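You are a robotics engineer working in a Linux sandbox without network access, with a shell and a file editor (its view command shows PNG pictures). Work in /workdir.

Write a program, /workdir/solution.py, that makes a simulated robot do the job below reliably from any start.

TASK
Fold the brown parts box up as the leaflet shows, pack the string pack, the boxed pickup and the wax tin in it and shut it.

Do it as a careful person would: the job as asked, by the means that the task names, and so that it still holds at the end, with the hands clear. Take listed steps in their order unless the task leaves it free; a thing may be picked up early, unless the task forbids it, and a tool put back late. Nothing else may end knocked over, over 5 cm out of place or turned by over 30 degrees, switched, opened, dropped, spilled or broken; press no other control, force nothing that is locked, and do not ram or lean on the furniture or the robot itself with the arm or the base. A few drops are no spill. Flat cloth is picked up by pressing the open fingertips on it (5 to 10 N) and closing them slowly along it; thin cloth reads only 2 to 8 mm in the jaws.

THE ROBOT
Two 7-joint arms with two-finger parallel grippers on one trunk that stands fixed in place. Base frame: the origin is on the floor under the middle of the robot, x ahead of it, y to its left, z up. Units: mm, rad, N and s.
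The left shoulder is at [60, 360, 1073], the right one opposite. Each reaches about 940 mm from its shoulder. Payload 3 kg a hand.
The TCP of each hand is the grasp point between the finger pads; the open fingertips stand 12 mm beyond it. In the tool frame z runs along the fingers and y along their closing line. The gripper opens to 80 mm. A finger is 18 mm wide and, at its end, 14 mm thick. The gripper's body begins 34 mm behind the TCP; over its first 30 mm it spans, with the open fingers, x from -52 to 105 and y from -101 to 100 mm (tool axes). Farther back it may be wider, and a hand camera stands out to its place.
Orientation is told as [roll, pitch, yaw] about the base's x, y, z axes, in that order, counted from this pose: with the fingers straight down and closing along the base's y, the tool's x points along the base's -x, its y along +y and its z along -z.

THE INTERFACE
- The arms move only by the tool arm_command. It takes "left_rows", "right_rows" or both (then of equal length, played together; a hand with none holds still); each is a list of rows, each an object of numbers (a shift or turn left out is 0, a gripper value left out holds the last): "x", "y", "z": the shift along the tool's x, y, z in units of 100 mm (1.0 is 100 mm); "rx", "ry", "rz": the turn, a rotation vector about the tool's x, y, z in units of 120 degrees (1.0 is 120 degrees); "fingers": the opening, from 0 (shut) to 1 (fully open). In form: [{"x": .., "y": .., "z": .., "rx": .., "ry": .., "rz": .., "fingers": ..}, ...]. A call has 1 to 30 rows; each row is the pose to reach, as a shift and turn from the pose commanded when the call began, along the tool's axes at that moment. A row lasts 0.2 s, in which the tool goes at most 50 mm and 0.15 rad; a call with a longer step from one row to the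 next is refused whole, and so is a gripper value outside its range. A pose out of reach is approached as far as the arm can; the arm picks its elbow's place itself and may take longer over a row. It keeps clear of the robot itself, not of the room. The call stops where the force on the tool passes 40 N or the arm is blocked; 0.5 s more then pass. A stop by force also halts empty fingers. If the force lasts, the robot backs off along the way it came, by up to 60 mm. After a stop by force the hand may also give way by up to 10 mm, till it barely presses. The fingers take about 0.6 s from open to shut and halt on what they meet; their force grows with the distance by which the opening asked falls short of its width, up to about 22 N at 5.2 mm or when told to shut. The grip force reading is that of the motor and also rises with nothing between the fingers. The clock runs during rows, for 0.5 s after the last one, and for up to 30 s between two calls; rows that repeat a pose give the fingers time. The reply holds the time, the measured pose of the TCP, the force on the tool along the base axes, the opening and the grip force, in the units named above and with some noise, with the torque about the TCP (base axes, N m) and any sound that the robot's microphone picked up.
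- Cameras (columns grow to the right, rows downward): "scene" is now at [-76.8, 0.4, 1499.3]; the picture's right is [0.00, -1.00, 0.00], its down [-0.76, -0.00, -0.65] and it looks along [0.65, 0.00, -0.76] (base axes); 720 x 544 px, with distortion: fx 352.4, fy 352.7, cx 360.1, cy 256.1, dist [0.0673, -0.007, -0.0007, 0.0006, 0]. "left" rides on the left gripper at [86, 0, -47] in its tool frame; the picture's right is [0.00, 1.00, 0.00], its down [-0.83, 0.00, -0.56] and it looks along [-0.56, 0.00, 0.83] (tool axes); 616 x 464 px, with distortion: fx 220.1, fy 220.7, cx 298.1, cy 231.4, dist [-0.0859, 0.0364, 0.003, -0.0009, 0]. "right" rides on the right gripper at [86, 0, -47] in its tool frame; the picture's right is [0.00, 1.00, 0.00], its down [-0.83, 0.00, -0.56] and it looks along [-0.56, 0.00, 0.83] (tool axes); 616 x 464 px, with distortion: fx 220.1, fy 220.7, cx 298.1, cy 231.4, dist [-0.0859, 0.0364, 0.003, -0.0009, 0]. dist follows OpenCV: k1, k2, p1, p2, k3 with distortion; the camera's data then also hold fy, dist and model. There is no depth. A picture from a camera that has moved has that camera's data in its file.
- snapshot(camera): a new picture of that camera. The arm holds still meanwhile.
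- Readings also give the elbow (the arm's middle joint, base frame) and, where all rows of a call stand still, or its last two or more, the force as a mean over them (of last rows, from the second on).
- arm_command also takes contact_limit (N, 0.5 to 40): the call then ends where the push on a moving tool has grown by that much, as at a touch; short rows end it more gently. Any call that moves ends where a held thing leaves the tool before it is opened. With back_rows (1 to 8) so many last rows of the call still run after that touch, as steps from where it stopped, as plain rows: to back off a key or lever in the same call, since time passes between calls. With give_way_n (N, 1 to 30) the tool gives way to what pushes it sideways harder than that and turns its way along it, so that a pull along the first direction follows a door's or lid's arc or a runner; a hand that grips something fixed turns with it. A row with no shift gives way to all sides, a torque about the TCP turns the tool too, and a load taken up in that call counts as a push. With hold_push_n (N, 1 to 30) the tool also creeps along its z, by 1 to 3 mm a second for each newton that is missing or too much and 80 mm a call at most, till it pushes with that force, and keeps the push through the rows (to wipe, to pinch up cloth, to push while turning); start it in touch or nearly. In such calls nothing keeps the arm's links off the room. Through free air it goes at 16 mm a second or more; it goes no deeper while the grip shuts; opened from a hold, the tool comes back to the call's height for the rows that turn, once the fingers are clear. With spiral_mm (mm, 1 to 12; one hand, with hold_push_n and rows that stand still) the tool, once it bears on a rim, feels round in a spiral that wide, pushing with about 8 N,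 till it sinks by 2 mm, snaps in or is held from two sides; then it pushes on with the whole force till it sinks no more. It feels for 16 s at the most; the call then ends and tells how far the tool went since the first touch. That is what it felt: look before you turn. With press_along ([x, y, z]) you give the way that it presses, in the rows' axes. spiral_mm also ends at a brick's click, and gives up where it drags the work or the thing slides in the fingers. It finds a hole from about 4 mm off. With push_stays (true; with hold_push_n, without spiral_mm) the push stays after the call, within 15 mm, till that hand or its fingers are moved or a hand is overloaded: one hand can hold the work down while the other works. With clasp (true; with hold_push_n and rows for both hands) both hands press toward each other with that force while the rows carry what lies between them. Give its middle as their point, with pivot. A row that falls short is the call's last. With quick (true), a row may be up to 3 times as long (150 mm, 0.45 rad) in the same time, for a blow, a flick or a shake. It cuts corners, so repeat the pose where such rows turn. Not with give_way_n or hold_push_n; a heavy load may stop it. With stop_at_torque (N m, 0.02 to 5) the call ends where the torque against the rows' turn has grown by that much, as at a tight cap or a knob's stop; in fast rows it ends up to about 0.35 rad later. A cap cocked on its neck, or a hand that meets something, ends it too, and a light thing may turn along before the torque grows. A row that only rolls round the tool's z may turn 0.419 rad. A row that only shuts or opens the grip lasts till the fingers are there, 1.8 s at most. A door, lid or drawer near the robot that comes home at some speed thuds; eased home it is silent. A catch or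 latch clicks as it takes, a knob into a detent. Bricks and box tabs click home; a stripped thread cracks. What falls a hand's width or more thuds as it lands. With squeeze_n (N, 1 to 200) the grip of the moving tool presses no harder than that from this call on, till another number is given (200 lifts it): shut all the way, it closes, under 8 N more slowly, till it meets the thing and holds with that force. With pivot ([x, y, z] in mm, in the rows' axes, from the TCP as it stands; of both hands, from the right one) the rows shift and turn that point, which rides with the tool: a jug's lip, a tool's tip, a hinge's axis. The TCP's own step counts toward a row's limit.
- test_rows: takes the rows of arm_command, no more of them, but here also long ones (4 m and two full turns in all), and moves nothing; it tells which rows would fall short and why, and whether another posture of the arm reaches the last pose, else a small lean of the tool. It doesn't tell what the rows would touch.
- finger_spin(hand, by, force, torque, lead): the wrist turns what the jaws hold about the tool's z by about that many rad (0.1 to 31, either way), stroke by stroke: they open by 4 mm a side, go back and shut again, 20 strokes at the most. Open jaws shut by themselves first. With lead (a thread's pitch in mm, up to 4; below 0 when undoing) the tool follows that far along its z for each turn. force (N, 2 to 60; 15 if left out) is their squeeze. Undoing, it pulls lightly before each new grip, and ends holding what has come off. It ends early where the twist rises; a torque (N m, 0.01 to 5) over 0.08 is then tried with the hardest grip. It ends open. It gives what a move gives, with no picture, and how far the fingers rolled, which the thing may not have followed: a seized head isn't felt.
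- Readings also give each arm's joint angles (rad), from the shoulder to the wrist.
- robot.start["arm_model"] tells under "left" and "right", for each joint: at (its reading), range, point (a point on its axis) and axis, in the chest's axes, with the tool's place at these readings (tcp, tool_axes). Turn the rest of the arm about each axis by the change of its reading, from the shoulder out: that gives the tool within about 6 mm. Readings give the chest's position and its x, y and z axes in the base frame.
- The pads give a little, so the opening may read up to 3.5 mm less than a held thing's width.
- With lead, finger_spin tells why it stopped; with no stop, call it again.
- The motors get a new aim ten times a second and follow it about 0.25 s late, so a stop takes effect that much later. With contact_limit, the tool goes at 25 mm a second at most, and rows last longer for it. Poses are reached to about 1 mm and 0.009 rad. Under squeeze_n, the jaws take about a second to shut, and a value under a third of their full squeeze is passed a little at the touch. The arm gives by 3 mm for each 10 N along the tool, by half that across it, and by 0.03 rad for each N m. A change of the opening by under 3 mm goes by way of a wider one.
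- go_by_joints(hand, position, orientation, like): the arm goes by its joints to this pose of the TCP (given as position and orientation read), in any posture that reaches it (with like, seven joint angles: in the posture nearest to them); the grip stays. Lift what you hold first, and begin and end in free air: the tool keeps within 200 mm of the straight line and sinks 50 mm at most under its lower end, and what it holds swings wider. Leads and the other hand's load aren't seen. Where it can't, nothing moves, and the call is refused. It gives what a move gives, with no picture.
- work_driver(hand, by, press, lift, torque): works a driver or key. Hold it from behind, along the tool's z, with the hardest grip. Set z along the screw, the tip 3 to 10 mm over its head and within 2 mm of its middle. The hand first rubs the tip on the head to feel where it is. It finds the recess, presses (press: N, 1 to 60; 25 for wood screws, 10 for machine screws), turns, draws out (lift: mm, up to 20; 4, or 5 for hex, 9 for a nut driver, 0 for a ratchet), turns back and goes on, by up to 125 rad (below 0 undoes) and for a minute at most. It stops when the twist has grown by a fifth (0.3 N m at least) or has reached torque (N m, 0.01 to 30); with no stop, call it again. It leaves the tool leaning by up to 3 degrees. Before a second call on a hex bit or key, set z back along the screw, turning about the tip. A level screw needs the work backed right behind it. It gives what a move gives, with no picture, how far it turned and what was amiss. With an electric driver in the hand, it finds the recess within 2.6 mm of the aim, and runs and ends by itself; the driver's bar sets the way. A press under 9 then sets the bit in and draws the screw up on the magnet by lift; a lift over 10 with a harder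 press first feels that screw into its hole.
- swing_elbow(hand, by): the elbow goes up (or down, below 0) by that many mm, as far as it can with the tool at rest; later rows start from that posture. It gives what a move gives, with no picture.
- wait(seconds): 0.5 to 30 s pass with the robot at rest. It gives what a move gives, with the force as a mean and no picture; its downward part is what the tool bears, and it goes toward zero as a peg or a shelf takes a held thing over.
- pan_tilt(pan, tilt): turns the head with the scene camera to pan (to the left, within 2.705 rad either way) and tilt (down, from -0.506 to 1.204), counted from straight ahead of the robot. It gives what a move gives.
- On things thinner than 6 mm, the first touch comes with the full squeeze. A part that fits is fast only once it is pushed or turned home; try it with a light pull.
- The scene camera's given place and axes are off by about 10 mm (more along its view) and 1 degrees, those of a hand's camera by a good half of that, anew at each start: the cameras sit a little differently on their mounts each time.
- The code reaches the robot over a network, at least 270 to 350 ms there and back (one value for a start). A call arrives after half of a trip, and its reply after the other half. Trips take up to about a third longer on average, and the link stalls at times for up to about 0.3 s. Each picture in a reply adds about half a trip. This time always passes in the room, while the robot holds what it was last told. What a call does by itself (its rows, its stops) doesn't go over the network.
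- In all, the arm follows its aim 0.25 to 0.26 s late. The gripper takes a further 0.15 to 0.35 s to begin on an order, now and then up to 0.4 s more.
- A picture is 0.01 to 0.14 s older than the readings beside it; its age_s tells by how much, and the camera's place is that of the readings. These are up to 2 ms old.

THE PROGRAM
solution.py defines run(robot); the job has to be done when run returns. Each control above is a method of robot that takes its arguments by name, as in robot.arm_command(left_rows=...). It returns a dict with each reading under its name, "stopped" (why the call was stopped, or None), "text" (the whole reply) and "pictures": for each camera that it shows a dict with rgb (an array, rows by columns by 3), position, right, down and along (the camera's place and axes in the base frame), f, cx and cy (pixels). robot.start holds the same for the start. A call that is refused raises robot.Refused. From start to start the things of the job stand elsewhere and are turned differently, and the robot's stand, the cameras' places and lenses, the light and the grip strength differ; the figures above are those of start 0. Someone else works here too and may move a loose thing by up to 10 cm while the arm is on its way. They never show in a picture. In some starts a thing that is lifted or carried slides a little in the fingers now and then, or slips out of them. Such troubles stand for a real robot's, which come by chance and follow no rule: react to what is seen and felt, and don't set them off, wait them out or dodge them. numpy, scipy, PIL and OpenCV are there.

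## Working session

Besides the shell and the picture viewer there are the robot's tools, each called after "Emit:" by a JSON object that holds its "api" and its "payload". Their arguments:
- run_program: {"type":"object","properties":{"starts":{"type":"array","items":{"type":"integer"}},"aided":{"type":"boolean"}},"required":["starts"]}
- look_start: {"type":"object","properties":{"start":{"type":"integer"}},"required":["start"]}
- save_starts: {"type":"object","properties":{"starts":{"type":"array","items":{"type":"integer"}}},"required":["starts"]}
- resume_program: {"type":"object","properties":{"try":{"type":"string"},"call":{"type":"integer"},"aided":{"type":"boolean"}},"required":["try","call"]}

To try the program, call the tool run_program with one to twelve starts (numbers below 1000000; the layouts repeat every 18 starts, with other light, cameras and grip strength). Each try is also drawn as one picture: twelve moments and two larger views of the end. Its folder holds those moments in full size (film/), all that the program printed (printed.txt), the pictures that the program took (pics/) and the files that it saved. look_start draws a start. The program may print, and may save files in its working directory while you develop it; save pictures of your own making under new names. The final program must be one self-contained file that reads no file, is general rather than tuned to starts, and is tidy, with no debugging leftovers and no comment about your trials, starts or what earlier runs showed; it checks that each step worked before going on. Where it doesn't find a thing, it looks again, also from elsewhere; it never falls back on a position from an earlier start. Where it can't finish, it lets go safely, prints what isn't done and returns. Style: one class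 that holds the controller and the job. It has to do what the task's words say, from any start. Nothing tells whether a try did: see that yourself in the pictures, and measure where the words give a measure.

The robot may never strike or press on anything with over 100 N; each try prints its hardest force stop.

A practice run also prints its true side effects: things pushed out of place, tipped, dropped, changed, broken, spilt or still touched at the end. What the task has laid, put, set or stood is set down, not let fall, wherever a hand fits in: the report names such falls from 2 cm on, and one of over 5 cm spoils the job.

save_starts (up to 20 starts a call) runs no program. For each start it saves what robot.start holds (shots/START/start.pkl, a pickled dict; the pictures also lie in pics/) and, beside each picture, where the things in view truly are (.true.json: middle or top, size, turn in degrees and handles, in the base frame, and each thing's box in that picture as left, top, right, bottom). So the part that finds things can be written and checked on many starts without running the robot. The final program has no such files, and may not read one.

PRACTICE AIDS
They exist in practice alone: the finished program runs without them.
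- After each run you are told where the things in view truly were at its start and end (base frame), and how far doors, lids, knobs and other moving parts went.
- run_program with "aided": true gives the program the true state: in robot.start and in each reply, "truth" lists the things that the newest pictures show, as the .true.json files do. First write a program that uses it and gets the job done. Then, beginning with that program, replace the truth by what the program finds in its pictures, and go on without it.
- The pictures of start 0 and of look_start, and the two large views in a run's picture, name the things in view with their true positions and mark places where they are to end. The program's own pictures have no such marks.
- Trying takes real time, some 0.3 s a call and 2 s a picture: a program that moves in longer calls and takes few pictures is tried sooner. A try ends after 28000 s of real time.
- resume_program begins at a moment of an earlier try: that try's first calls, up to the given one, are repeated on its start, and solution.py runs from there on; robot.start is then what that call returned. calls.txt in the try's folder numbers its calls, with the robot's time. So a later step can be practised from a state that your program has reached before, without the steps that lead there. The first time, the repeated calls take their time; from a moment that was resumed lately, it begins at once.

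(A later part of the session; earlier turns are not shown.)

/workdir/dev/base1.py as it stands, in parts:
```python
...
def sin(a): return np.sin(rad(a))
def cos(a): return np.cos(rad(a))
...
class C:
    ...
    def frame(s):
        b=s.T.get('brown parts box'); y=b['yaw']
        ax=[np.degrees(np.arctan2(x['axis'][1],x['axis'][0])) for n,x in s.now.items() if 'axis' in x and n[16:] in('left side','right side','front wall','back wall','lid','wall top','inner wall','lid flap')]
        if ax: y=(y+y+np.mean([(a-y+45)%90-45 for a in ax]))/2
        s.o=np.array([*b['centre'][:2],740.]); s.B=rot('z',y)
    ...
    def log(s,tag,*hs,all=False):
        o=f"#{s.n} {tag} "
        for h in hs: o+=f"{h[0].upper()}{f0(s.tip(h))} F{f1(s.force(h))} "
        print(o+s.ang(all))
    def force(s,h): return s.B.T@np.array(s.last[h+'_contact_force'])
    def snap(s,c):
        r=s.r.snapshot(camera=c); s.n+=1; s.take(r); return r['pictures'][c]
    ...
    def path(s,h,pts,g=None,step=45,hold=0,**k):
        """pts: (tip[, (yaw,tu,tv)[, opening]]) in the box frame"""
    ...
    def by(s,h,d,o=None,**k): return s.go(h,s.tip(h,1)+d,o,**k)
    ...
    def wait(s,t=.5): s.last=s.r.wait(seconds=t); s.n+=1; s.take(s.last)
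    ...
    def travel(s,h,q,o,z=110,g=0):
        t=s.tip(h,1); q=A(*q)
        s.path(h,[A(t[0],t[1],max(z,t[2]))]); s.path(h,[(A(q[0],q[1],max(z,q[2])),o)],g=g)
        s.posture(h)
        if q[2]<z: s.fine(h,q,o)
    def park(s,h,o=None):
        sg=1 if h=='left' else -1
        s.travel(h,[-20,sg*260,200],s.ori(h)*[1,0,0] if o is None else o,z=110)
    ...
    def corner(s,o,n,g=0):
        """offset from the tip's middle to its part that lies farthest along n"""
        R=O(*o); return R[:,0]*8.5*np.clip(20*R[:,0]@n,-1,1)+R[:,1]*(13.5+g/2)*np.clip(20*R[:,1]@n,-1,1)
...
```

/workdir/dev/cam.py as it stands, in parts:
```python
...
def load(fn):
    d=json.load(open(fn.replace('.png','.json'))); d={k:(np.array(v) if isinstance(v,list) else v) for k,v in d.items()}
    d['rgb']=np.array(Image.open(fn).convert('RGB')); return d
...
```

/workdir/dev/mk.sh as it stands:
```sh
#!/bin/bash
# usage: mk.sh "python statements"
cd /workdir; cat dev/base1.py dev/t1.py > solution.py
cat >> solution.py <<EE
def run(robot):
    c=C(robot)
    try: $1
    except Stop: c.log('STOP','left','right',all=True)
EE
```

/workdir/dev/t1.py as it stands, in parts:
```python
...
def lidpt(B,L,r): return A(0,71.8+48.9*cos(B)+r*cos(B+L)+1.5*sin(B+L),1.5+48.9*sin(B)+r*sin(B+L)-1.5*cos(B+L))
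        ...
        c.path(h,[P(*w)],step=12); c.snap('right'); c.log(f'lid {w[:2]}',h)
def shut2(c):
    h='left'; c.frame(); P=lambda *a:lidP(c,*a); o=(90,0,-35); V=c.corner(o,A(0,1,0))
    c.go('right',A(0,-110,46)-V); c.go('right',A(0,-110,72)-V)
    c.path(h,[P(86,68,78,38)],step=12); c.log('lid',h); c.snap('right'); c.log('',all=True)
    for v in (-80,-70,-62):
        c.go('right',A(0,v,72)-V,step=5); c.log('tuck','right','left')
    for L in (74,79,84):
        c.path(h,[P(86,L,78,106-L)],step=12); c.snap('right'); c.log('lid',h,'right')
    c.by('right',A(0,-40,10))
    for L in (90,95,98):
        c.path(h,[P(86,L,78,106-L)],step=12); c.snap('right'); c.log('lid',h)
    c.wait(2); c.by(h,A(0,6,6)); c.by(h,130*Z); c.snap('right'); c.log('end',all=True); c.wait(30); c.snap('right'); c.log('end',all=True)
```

Emit:
{"api": "resume_program", "payload": {"try": "030_start3", "call": 333, "aided": true}}

```text
start 3: the program ran to its end; ended at 812 s after 55 calls; force stops 0; side effects: order flap is still touched; picture: runs/031_start3/film.png
truly, at the start (base frame, mm): brown parts box middle [488.0, -1.0, 741.0], turned -3.0 degrees; string pack middle [741.0, 136.0, 748.0], turned 98.0 degrees; brown parts box inside top [488.0, 1.0, 743.0], turned -3.0 degrees; boxed pickup middle [748.0, 3.0, 750.0], turned 65.0 degrees; wax tin middle [707.0, -123.0, 749.0], turned -172.0 degrees; brown parts box right lid wing middle [592.0, 185.0, 741.0], turned to 0.0 degrees (shut 90.0, open 0.0); brown parts box lid flap middle [500.0, 273.0, 741.0], turned to 0.0 degrees (shut 90.0, open 0.0); brown parts box lid middle [496.0, 186.0, 741.0], turned to -0.0 degrees (shut 90.0, open 0.0); brown parts box right back ear middle [598.0,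 90.0, 741.0], turned to 0.0 degrees (shut 90.0, open 0.0); brown parts box inner wall middle [481.0, -152.0, 741.0], turned to 0.0 degrees (shut 90.0, open 0.0); brown parts box wall top middle [482.0, -125.0, 741.0], turned to -0.0 degrees (shut 90.0, open 0.0); brown parts box back wall middle [492.0, 95.0, 741.0], turned to -0.0 degrees (shut 90.0, open 0.0); brown parts box front wall middle [483.0, -97.0, 741.0], turned to -0.0 degrees (shut 90.0, open 0.0); brown parts box right front ear middle [589.0, -103.0, 741.0], turned to -0.0 degrees (shut 90.0, open 0.0); brown parts box left lid wing middle [401.0, 194.0, 741.0], turned to 0.0 degrees (shut 90.0, open 0.0); pin block middle [768.0, 465.0, 749.0], turned -90.0 degrees
truly, at the end (base frame, mm): brown parts box middle [503.0, -33.0, 741.0], turned 2.0 degrees; string pack middle [741.0, 136.0, 748.0], turned 98.0 degrees; brown parts box inside top [503.0, -32.0, 743.0], turned 2.0 degrees; boxed pickup middle [748.0, 3.0, 750.0], turned 65.0 degrees; wax tin middle [707.0, -123.0, 749.0], turned -172.0 degrees; brown parts box wall top middle [505.0, -102.0, 791.0], turned to 83.7 degrees (shut 90.0, open 0.0); brown parts box lid flap middle [502.0, -14.0, 918.0], turned to -3.2 degrees (shut 90.0, open 0.0); brown parts box front wall middle [505.0, -105.0, 766.0], turned to 89.4 degrees (shut 90.0, open 0.0); brown parts box inner wall middle [505.0, -98.0, 767.0], turned to 95.5 degrees (shut 90.0, open 0.0); brown parts box left front ear middle [453.0, -104.0, 766.0], turned to 89.6 degrees (shut 90.0, open 0.0); brown parts box lid middle [501.0, 28.0, 842.0], turned to 58.2 degrees (shut 90.0, open 0.0); brown parts box right front ear middle [557.0, -100.0, 766.0], turned to 89.6 degrees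 (shut 90.0, open 0.0); brown parts box right lid wing middle [577.0, 13.0, 836.0], turned to 92.3 degrees (shut 90.0, open 0.0); brown parts box left lid wing middle [426.0, 8.0, 836.0], turned to 94.2 degrees (shut 90.0, open 0.0); brown parts box left side middle [421.0, -36.0, 766.0], turned to 90.5 degrees (shut 90.0, open 0.0); brown parts box right side middle [584.0, -31.0, 766.0], turned to 89.6 degrees (shut 90.0, open 0.0)
truly, parts that move: brown parts box right lid wing turns from 90 (shut) to 0 (open) degrees: 0 at the start, 0 to 163.8 on the way, 92.3 at the end; brown parts box lid flap turns from 90 (shut) to 0 (open) degrees: 0 at the start, -42.6 to 93.4 on the way, -3.2 at the end; brown parts box lid turns from 90 (shut) to 0 (open) degrees: -0 at the start, -0.4 to 91.4 on the way, 58.2 at the end; brown parts box right back ear turns from 90 (shut) to 0 (open) degrees: 0 at the start, 0 to 170 on the way, 89.7 at the end; brown parts box inner wall turns from 90 (shut) to 0 (open) degrees: 0 at the start, 0 to 95.5 on the way, 95.5 at the end; brown parts box wall top turns from 90 (shut) to 0 (open) degrees: -0 at the start, -0 to 88.4 on the way, 83.7 at the end; brown parts box back wall turns from 90 (shut) to 0 (open) degrees: -0 at the start, -0.2 to 90.7 on the way, 87.3 at the end; brown parts box front wall turns from 90 (shut) to 0 (open) degrees: -0 at the start, -0 to 90.5 on the way, 89.4 at the end
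  posture [0.1 -0.0 -0.3 2.5 1.1 1.1 -0.9] [-0.6 -0.0 0.4 2.5 1.1 1.2 -0.9] [0.1 -0.0 -0.3 2.5 1.1 1.2 -0.9] None
#15 stop R[-0 -81 40] F[-0.6 -0.2 0.3] box[0 0 1]y2t0 Ls=91 Rs=90 LFe=90 RFe=90 F=89 T=84 I=95 Lw=95 Rw=93 Fl=50 
#17 lid (42, 0) L[-1 206 105] F[-0.3 0.6 0.0] box[0 0 1]y2t0 
#19 lid (70, 3) L[-1 128 140] F[-0.3 0.4 -0.5] box[-0 -1 2]y2t0 Lid=3 
#21 lid (88, 8) L[-1 92 101] F[-0.6 -0.7 0.5] box[1 -1 2]y2t0 LBe=96 B=90 Lid=6 
#23 lid (88, 25) L[-1 69 83] F[0.7 1.0 2.5] box[2 -1 1]y2t0 RBe=96 Lid=22 
#25 lid (88, 40) L[-1 56 68] F[-0.6 1.2 1.9] box[2 -1 1]y2t0 Lid=37 
#27 lid (88, 48) L[-2 52 63] F[0.5 0.8 2.6] box[1 -1 1]y2t0 Lid=45 
#29 lid (88, 56) L[-2 51 59] F[-1.0 3.2 3.5] box[1 -1 1]y2t0 Lid=52 
#32 lid L[-2 43 57] F[-0.4 0.1 2.0] box[-1 -12 1]y2t0 Lid=57 
#33  box[-1 -12 1]y2t0 Ls=91 Rs=90 LFe=90 RFe=90 LBe=96 RBe=96 F=90 T=84 I=95 B=91 Lid=57 Lw=94 Fl=49 
#34 tuck R[0 -88 68] F[-0.3 -0.1 -0.4] L[-2 43 57] F[0.3 0.9 1.2] box[-1 -13 1]y2t0 
#35 tuck R[0 -78 67] F[0.4 -0.5 -0.1] L[-2 43 57] F[-0.2 -0.2 1.4] box[-1 -13 1]y2t0 
#36 tuck R[0 -72 67] F[0.8 -3.2 -0.8] L[-2 44 58] F[-1.0 3.2 5.1] box[-1 -13 1]y2t0 Lid=55 Fl=57 
#38 lid L[-1 46 60] F[-4.8 8.1 15.0] R[1 -74 67] F[2.3 -8.1 -2.9] box[-0 -13 1]y2t0 Fl=52 
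#40 lid L[-1 46 61] F[-6.2 13.3 20.8] R[2 -77 66] F[2.3 -13.0 -4.3] box[1 -13 1]y2t0 Lid=58 Fl=47 
#42 lid L[0 49 59] F[-6.3 20.5 19.9] R[2 -80 67] F[0.3 -22.2 0.1] box[-0 -9 1]y2t0 LBe=90 RBe=90 B=88 Lid=80 Fl=-43 
#45 lid L[-1 44 47] F[0.3 0.5 4.2] box[-0 -9 1]y2t0 Lid=86 Fl=-22 
#47 lid L[-1 43 46] F[-2.2 1.1 6.3] box[-0 -8 1]y2t0 B=90 Lid=89 Fl=-10 
#49 lid L[-1 43 47] F[-3.5 3.7 15.9] box[-0 -8 1]y2t0 
#53 end box[0 -20 1]y2t0 Ls=90 Rs=90 LFe=90 RFe=90 F=90 T=84 I=95 Lid=58 Lw=94 Rw=92 Fl=-3 
#55 end box[0 -20 1]y2t0 Ls=90 Rs=90 LFe=90 RFe=90 F=89 T=84 I=96 Lid=58 Lw=94 Rw=92 Fl=-3
```

```bash
cd /workdir && python3 - <<'E'
s=open('dev/t1.py').read()
s=s[:s.index('def shut2(c)')]+'''def lidQ(L,r=60):
    ro=min(55,100-L); q=lidpt(90,L,r); g=min(76,(75-q[1])/cos(ro)) if L>40 else 76
    return (q+A(0,cos(ro),-sin(ro))*g/2,(0,0,ro),g)
def flappt(L,F,r):
    a=90+L+F; return A(0,71.8+132.8*cos(90+L)+r*cos(a)+1.5*sin(a),50.4+132.8*sin(90+L)+r*sin(a)-1.5*cos(a))
def shut1(c):
    h='left'; c.frame()
    for L in (25,45,57,66):
        c.path(h,[lidQ(L)],step=12); c.snap('right'); c.log(f'lid {L}',h)
def shut2(c):
    h='left'; o=(90,0,-35); V=c.corner(o,A(0,1,0))
    c.path('right',[A(0,-120,46)-V,A(0,-120,100)-V,flappt(66,35,33)-V]); c.log('ready',all=True)
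    for F in (70,85,100):
        c.path('right',[flappt(66,a,33)-V for a in (F-15,F)],step=6); c.log('tuck','right','left')
    c.path('right',[flappt(70,100,28)-V],step=6); c.log('tuck','right','left')
    for L in (72,78):
        c.path(h,[lidQ(L)[:2]],step=12); c.snap('right'); c.log('lid',h,'right')
    c.by('right',A(0,-40,10))
    for L in (85,92,95):
        c.path(h,[lidQ(L)],step=12); c.snap('right'); c.log('lid',h)
    c.wait(2); c.by(h,A(0,6,6)); c.by(h,130*Z); c.snap('right'); c.log('end',all=True); c.wait(30); c.snap('right'); c.log('end',all=True)
'''
open('dev/t1.py','w').write(s)
E
dev/mk.sh "c.snap('right'); shut1(c); shut2(c)"
```

```text
(no output)
```

Emit:
{"api": "resume_program", "payload": {"try": "031_start3", "call": 354, "aided": true}}

```text
start 3: the program ran to its end; ended at 812 s after 31 calls; force stops 0; side effects: none; picture: runs/032_start3/film.png
truly, at the start (base frame, mm): brown parts box middle [488.0, -1.0, 741.0], turned -3.0 degrees; string pack middle [741.0, 136.0, 748.0], turned 98.0 degrees; brown parts box inside top [488.0, 1.0, 743.0], turned -3.0 degrees; boxed pickup middle [748.0, 3.0, 750.0], turned 65.0 degrees; wax tin middle [707.0, -123.0, 749.0], turned -172.0 degrees; brown parts box right lid wing middle [592.0, 185.0, 741.0], turned to 0.0 degrees (shut 90.0, open 0.0); brown parts box lid flap middle [500.0, 273.0, 741.0], turned to 0.0 degrees (shut 90.0, open 0.0); brown parts box lid middle [496.0, 186.0, 741.0], turned to -0.0 degrees (shut 90.0, open 0.0); brown parts box right back ear middle [598.0, 90.0, 741.0], turned to 0.0 degrees (shut 90.0, open 0.0); brown parts box inner wall middle [481.0, -152.0, 741.0], turned to 0.0 degrees (shut 90.0, open 0.0); brown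 parts box wall top middle [482.0, -125.0, 741.0], turned to -0.0 degrees (shut 90.0, open 0.0); brown parts box back wall middle [492.0, 95.0, 741.0], turned to -0.0 degrees (shut 90.0, open 0.0); brown parts box front wall middle [483.0, -97.0, 741.0], turned to -0.0 degrees (shut 90.0, open 0.0); brown parts box right front ear middle [589.0, -103.0, 741.0], turned to -0.0 degrees (shut 90.0, open 0.0); brown parts box left lid wing middle [401.0, 194.0, 741.0], turned to 0.0 degrees (shut 90.0, open 0.0); pin block middle [768.0, 465.0, 749.0], turned -90.0 degrees
truly, at the end (base frame, mm): brown parts box middle [503.0, -18.0, 741.0], turned 1.0 degrees; string pack middle [741.0, 136.0, 748.0], turned 98.0 degrees; brown parts box inside top [503.0, -17.0, 743.0], turned 1.0 degrees; boxed pickup middle [748.0, 3.0, 750.0], turned 65.0 degrees; wax tin middle [707.0, -123.0, 749.0], turned -172.0 degrees; brown parts box wall top middle [505.0, -87.0, 791.0], turned to 83.4 degrees (shut 90.0, open 0.0); brown parts box front wall middle [505.0, -90.0, 766.0], turned to 89.5 degrees (shut 90.0, open 0.0); brown parts box inner wall middle [505.0, -83.0, 767.0], turned to 95.7 degrees (shut 90.0, open 0.0); brown parts box left front ear middle [453.0, -88.0, 766.0], turned to 89.6 degrees (shut 90.0, open 0.0); brown parts box lid middle [503.0, -11.0, 787.0], turned to 95.2 degrees (shut 90.0, open 0.0); brown parts box right lid wing middle [579.0, -12.0, 769.0], turned to 92.6 degrees (shut 90.0, open 0.0); brown parts box right side middle [585.0, -17.0, 766.0], turned to 89.7 degrees (shut 90.0, open 0.0); brown parts box left lid wing middle [428.0, -15.0, 769.0], turned to 94.3 degrees (shut 90.0, open 0.0); brown parts box left side middle [422.0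, -20.0, 766.0], turned to 90.5 degrees (shut 90.0, open 0.0); brown parts box back wall middle [502.0, 54.0, 766.0], turned to 87.6 degrees (shut 90.0, open 0.0); brown parts box left back ear middle [448.0, 49.0, 766.0], turned to 89.5 degrees (shut 90.0, open 0.0)
truly, parts that move: brown parts box right lid wing turns from 90 (shut) to 0 (open) degrees: 0 at the start, 0 to 92.8 on the way, 92.6 at the end; brown parts box lid flap turns from 90 (shut) to 0 (open) degrees: 0 at the start, 0 to 112.6 on the way, 84.5 at the end; brown parts box lid turns from 90 (shut) to 0 (open) degrees: -0 at the start, -0.4 to 95.2 on the way, 95.2 at the end; brown parts box right back ear turns from 90 (shut) to 0 (open) degrees: 0 at the start, 0 to 95.7 on the way, 89.5 at the end; brown parts box inner wall turns from 90 (shut) to 0 (open) degrees: 0 at the start, 0 to 95.7 on the way, 95.7 at the end; brown parts box wall top turns from 90 (shut) to 0 (open) degrees: -0 at the start, -0 to 83.8 on the way, 83.4 at the end; brown parts box back wall turns from 90 (shut) to 0 (open) degrees: -0 at the start, -0 to 90.7 on the way, 87.6 at the end; brown parts box front wall turns from 90 (shut) to 0 (open) degrees: -0 at the start, -0 to 89.6 on the way, 89.5 at the end
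#3 lid 25 L[-1 69 73] F[-0.2 1.4 1.8] box[1 -0 1]y2t0 Ls=91 Rs=90 LFe=90 LBe=96 RBe=96 F=90 T=84 I=95 B=91 Lid=26 Lw=95 Rw=93 
#5 lid 45 L[0 52 62] F[-1.3 1.8 1.7] box[1 -0 2]y2t0 Lid=44 Fl=50 
#7 lid 57 L[0 50 61] F[-1.4 5.8 4.7] box[2 -2 1]y2t0 Lid=52 
#9 lid 66 L[1 50 64] F[-2.6 12.6 14.6] box[2 -2 1]y2t0 Lid=55 Fl=37 
#10 ready box[1 -4 1]y1t0 Ls=91 Rs=90 LFe=90 LBe=96 RBe=96 F=90 T=84 I=95 B=91 Lid=58 Lw=94 Rw=93 Fl=59 
#11 tuck R[0 -81 77] F[-0.7 -2.7 -1.5] L[0 47 59] F[0.4 3.3 5.6] box[2 -4 1]y2t0 Lid=60 Fl=79 
#12 tuck R[0 -76 71] F[0.8 -3.2 -1.9] L[-0 47 59] F[-1.1 2.7 5.1] box[2 -4 1]y2t0 Fl=89 
#13 tuck R[0 -67 68] F[-1.2 -3.4 -0.6] L[-0 47 59] F[0.1 3.4 4.5] box[2 -4 1]y2t0 Fl=102 
#14 tuck R[1 -67 64] F[-0.4 -2.3 -0.3] L[-0 47 58] F[1.5 1.7 2.4] box[2 -3 1]y2t0 Fl=100 
#16 lid L[0 46 60] F[-2.0 6.8 12.8] R[1 -69 62] F[0.8 -3.8 -4.8] box[2 -6 1]y2t0 Lid=62 Fl=102 
#18 lid L[2 45 61] F[0.2 2.1 9.7] R[1 -68 61] F[-0.5 -2.3 -3.2] box[3 -7 1]y1t0 B=89 Lid=74 Fl=113 
#21 lid L[0 44 49] F[-0.2 -0.1 2.3] box[2 -8 1]y1t0 LBe=90 RBe=90 B=87 Lid=87 Fl=91 
#23 lid L[-1 44 45] F[0.8 0.3 1.6] box[1 -7 1]y1t0 Lid=95 Fl=85 
#25 lid L[-1 43 46] F[-0.4 -0.4 5.6] box[2 -7 1]y1t0 
#29 end box[1 -5 1]y1t0 Ls=90 Rs=90 LFe=90 F=90 T=83 I=96 B=88 Lid=95 Lw=94 Rw=93 Fl=84 
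#31 end box[1 -5 1]y1t0 Ls=90 Rs=90 LFe=90 F=90 T=83 I=96 B=88 Lid=95 Lw=94 Rw=93 Fl=84
```

```bash
cd /workdir
python3 - <<'E'
import json,numpy as np
for i in range(18):
    d={t['name']:t for t in json.load(open(f'/workdir/shots/{i}/pics/000_scene.true.json'))['things']}
    b=d['brown parts box']; a=np.radians(b['yaw']); R=np.array([[np.cos(a),np.sin(a)],[-np.sin(a),np.cos(a)]])
    o=f"{i} box{b['centre'][:2]} {b['yaw']:.0f} "
    for n in('string pack','boxed pickup','wax tin'):
        t=d[n]; p=np.array(t['centre'][:2]); q=R@(p-b['centre'][:2])
        o+=f"| {p[0]:.0f},{p[1]:.0f} y{t['yaw']%180:.0f} uv {q[0]:.0f},{q[1]:.0f} dL{np.hypot(*(p-[60,360])):.0f} dR{np.hypot(*(p-[60,-360])):.0f} "
    print(o.replace('.0',''))
E
cat >> dev/t1.py <<'E'
def test_pack(c):
    h='right'; c.park('left'); 
    for n,w,at,push in (('string pack',54,(0,0),-24),('boxed pickup',46,(0,30),0),('wax tin',50,(0,0),0)):
        c.snap('scene'); c.frame(); t=c.T[n]; q=c.B.T@(A(*t['centre'])-c.o); y=(t['yaw']-2+60)%180-60 if w!=50 else 0
        c.travel(h,[q[0],q[1],5],(y,0,0),g=80); c.by(h,0*Z,g=0,hold=6); c.by(h,Z*20); c.wait(5); f1_=c.force(h)
        c.by(h,-Z*20); c.by(h,0*Z,g=80,hold=5); c.by(h,Z*2); c.wait(5); print(n,'weight',np.round(c.force(h)-f1_,2).tolist())
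        if not push: continue
        c.by(h,-Z*2); c.by(h,0*Z,g=0,hold=6); c.travel(h,[*at,8.5],(0,0,0),g=None); c.log('placed',h); c.by(h,0*Z,g=w+6,hold=5)
        c.travel(h,[0,40,8],(90,0,0),g=10); c.snap(h); c.log('push',h); print(c.B.T@(A(*c.T[n]['centre'])-c.o))
        c.by(h,A(0,-30,0),step=4); c.snap(h); c.log('pushed',h); print(c.B.T@(A(*c.T[n]['centre'])-c.o)); c.park(h)
E
dev/mk.sh "test_pack(c)"
```

```text
0 box[541, -18] -22 | 767,162 y90 uv 142,252 dL734 dR879 | 743,-154 y36 uv 238,-50 dL855 dR713 | 755,13 y170 uv 187,109 dL777 dR789 
1 box[636, 81] 18 | 791,226 y87 uv 192,90 dL743 dR937 | 859,36 y156 uv 198,-112 dL862 dR892 | 734,-168 y9 uv 16,-267 dL856 dR701 
2 box[503, -6] 36 | 687,217 y100 uv 280,72 dL643 dR852 | 724,99 y11 uv 241,-45 dL713 dR807 | 724,-10 y163 uv 176,-133 dL760 dR751 
3 box[488, -1] -3 | 741,136 y98 uv 245,150 dL717 dR842 | 748,3 y65 uv 259,18 dL775 dR778 | 707,-123 y8 uv 225,-110 dL807 dR689 
4 box[473, -51] -14 | 712,135 y108 uv 187,238 dL690 dR819 | 727,-18 y62 uv 238,93 dL767 dR750 | 648,-260 y30 uv 220,-160 dL854 dR596 
5 box[510, 81] 21 | 689,238 y123 uv 223,82 dL641 dR868 | 717,80 y106 uv 193,-75 dL714 dR791 | 605,-153 y176 uv 5,-253 dL748 dR583 
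6 box[476, -234] 1 | 661,96 y89 uv 191,327 dL656 dR754 | 728,-88 y88 uv 255,142 dL804 dR721 | 722,-277 y73 uv 245,-47 dL919 dR667 
7 box[432, 134] 16 | 568,-157 y166 uv 51,-317 dL725 dR547 | 619,281 y109 uv 220,90 dL565 dR851 | 601,-40 y75 uv 114,-214 dL673 dR629 
8 box[594, -37] 31 | 744,372 y16 uv 339,273 dL684 dR1002 | 761,181 y25 uv 255,101 dL723 dR885 | 788,8 y168 uv 189,-61 dL809 dR816 
9 box[648, -5] -6 | 860,61 y171 uv 204,88 dL854 dR904 | 864,-65 y114 uv 221,-37 dL909 dR856 | 746,-253 y150 uv 123,-236 dL920 dR694 
10 box[611, -101] -13 | 829,139 y106 uv 158,283 dL800 dR917 | 834,6 y26 uv 193,154 dL851 dR856 | 800,-181 y155 uv 202,-35 dL917 dR761 
11 box[457, -107] -11 | 637,174 y104 uv 123,310 dL606 dR786 | 709,-37 y154 uv 234,117 dL761 dR725 | 678,-210 y90 uv 237,-59 dL841 dR636 
12 box[538, 61] 18 | 739,272 y8 uv 256,139 dL685 dR928 | 784,135 y23 uv 257,-6 dL758 dR877 | 765,-78 y9 uv 173,-202 dL830 dR759 
13 box[543, 172] 26 | 714,337 y53 uv 226,73 dL654 dR956 | 763,147 y163 uv 187,-119 dL735 dR867 | 766,-9 y51 uv 121,-260 dL797 dR788 
14 box[563, -55] 21 | 769,192 y92 uv 281,157 dL729 dR899 | 716,343 y22 uv 285,317 dL656 dR962 | 756,33 y110 uv 212,13 dL769 dR799 
15 box[607, 101] 3 | 823,221 y82 uv 222,109 dL776 dR959 | 820,54 y53 uv 210,-58 dL819 dR865 | 784,-44 y142 uv 169,-154 dL829 dR790 
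16 box[569, 88] 12 | 779,165 y140 uv 221,32 dL745 dR890 | 754,-140 y102 uv 134,-261 dL855 dR728 | 842,-53 y150 uv 238,-195 dL884 dR840 
17 box[482, 0] 13 | 689,166 y120 uv 239,115 dL658 dR820 | 734,19 y92 uv 250,-38 dL755 dR773 | 728,-135 y177 uv 209,-187 dL831 dR705 
```

Emit:
{"api": "resume_program", "payload": {"try": "030_start3", "call": 333, "aided": true}}

```text
start 3: the program ran to its end; ended at 728 s after 6 calls; force stops 0; side effects: none; picture: runs/033_start3/film.png
truly, at the start (base frame, mm): brown parts box middle [488.0, -1.0, 741.0], turned -3.0 degrees; string pack middle [741.0, 136.0, 748.0], turned 98.0 degrees; brown parts box inside top [488.0, 1.0, 743.0], turned -3.0 degrees; boxed pickup middle [748.0, 3.0, 750.0], turned 65.0 degrees; wax tin middle [707.0, -123.0, 749.0], turned -172.0 degrees; brown parts box right lid wing middle [592.0, 185.0, 741.0], turned to 0.0 degrees (shut 90.0, open 0.0); brown parts box lid flap middle [500.0, 273.0, 741.0], turned to 0.0 degrees (shut 90.0, open 0.0); brown parts box lid middle [496.0, 186.0, 741.0], turned to -0.0 degrees (shut 90.0, open 0.0); brown parts box right back ear middle [598.0, 90.0, 741.0], turned to 0.0 degrees (shut 90.0, open 0.0); brown parts box inner wall middle [481.0, -152.0, 741.0], turned to 0.0 degrees (shut 90.0, open 0.0); brown parts box wall top middle [482.0, -125.0, 741.0], turned to -0.0 degrees (shut 90.0, open 0.0); brown parts box back wall middle [492.0, 95.0, 741.0], turned to -0.0 degrees (shut 90.0, open 0.0); brown parts box front wall middle [483.0, -97.0, 741.0], turned to -0.0 degrees (shut 90.0, open 0.0); brown parts box right front ear middle [589.0, -103.0, 741.0], turned to -0.0 degrees (shut 90.0, open 0.0); brown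 parts box left lid wing middle [401.0, 194.0, 741.0], turned to 0.0 degrees (shut 90.0, open 0.0); pin block middle [768.0, 465.0, 749.0], turned -90.0 degrees
truly, at the end (base frame, mm): brown parts box middle [501.0, -12.0, 741.0], turned 2.0 degrees; string pack middle [741.0, 136.0, 748.0], turned 98.0 degrees; brown parts box inside top [500.0, -10.0, 743.0], turned 2.0 degrees; boxed pickup middle [748.0, 3.0, 750.0], turned 65.0 degrees; wax tin middle [707.0, -123.0, 749.0], turned -172.0 degrees; brown parts box lid flap middle [492.0, 205.0, 872.0], turned to 50.0 degrees (shut 90.0, open 0.0); brown parts box right lid wing middle [570.0, 146.0, 828.0], turned to 92.8 degrees (shut 90.0, open 0.0); brown parts box lid middle [494.0, 152.0, 812.0], turned to -0.4 degrees (shut 90.0, open 0.0); brown parts box left lid wing middle [419.0, 140.0, 828.0], turned to 94.6 degrees (shut 90.0, open 0.0); brown parts box right back ear middle [552.0, 56.0, 766.0], turned to 95.5 degrees (shut 90.0, open 0.0); brown parts box right side middle [582.0, -8.0, 766.0], turned to 89.8 degrees (shut 90.0, open 0.0); leaflet middle [930.0, 54.0, 873.0], turned -84.0 degrees; brown parts box back wall middle [497.0, 80.0, 757.0], turned to 37.7 degrees (shut 90.0, open 0.0); brown parts box left back ear middle [444.0, 52.0, 766.0], turned to 96.0 degrees (shut 90.0, open 0.0); brown parts box wall top middle [503.0, -80.0, 791.0], turned to 83.8 degrees (shut 90.0, open 0.0); brown parts box inner wall middle [503.0, -76.0, 767.0], turned to 95.3 degrees (shut 90.0, open 0.0)
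truly, parts that move: brown parts box right lid wing turns from 90 (shut) to 0 (open) degrees: 0 at the start, 0 to 92.8 on the way, 92.8 at the end; brown parts box lid flap turns from 90 (shut) to 0 (open) degrees: 0 at the start, 0 to 50 on the way, 50 at the end; brown parts box lid turns from 90 (shut) to 0 (open) degrees: -0 at the start, -0.4 to -0 on the way, -0.4 at the end; brown parts box right back ear turns from 90 (shut) to 0 (open) degrees: 0 at the start, 0 to 95.5 on the way, 95.5 at the end; brown parts box inner wall turns from 90 (shut) to 0 (open) degrees: 0 at the start, 0 to 95.3 on the way, 95.3 at the end; brown parts box wall top turns from 90 (shut) to 0 (open) degrees: -0 at the start, -0 to 83.8 on the way, 83.8 at the end; brown parts box back wall turns from 90 (shut) to 0 (open) degrees: -0 at the start, -0 to 37.7 on the way, 37.7 at the end; brown parts box front wall turns from 90 (shut) to 0 (open) degrees: -0 at the start, -0 to 89.4 on the way, 89.4 at the end
   !#6 right hand out of reach, approached as far as the arm can: row 11 (row 11: the arm is stretched; short by 43.0 mm and 0.017 rad)
   !#6 short right [-20 -36 8] [225 103 118] [0.4 1.3 0.6 0.5 -0.6 1.4 -1.0]
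#6 STOP L[-20 260 200] F[0.5 -0.4 1.8] R[225 103 118] F[0.3 0.3 -0.2] box[0 0 1]y2t0 Ls=91 Rs=90 LBe=96 RBe=96 T=84 I=95 B=38 Lid=-0 Lw=95 Rw=93 Fl=50
```

```bash
cd /workdir; ls; wc dev/*; ls runs | tail -5
```

```text
dev
pics
runs
shots
solution.py
start0
   75   319  4275 dev/base0.py
  157   801 10640 dev/base1.py
   11    36   595 dev/cam.py
    9    26   226 dev/mk.sh
   55   160  3115 dev/model.py
  144   461  9324 dev/t1.py
  451  1803 28175 total
029_start3
030_start3
031_start3
032_start3
033_start3
```

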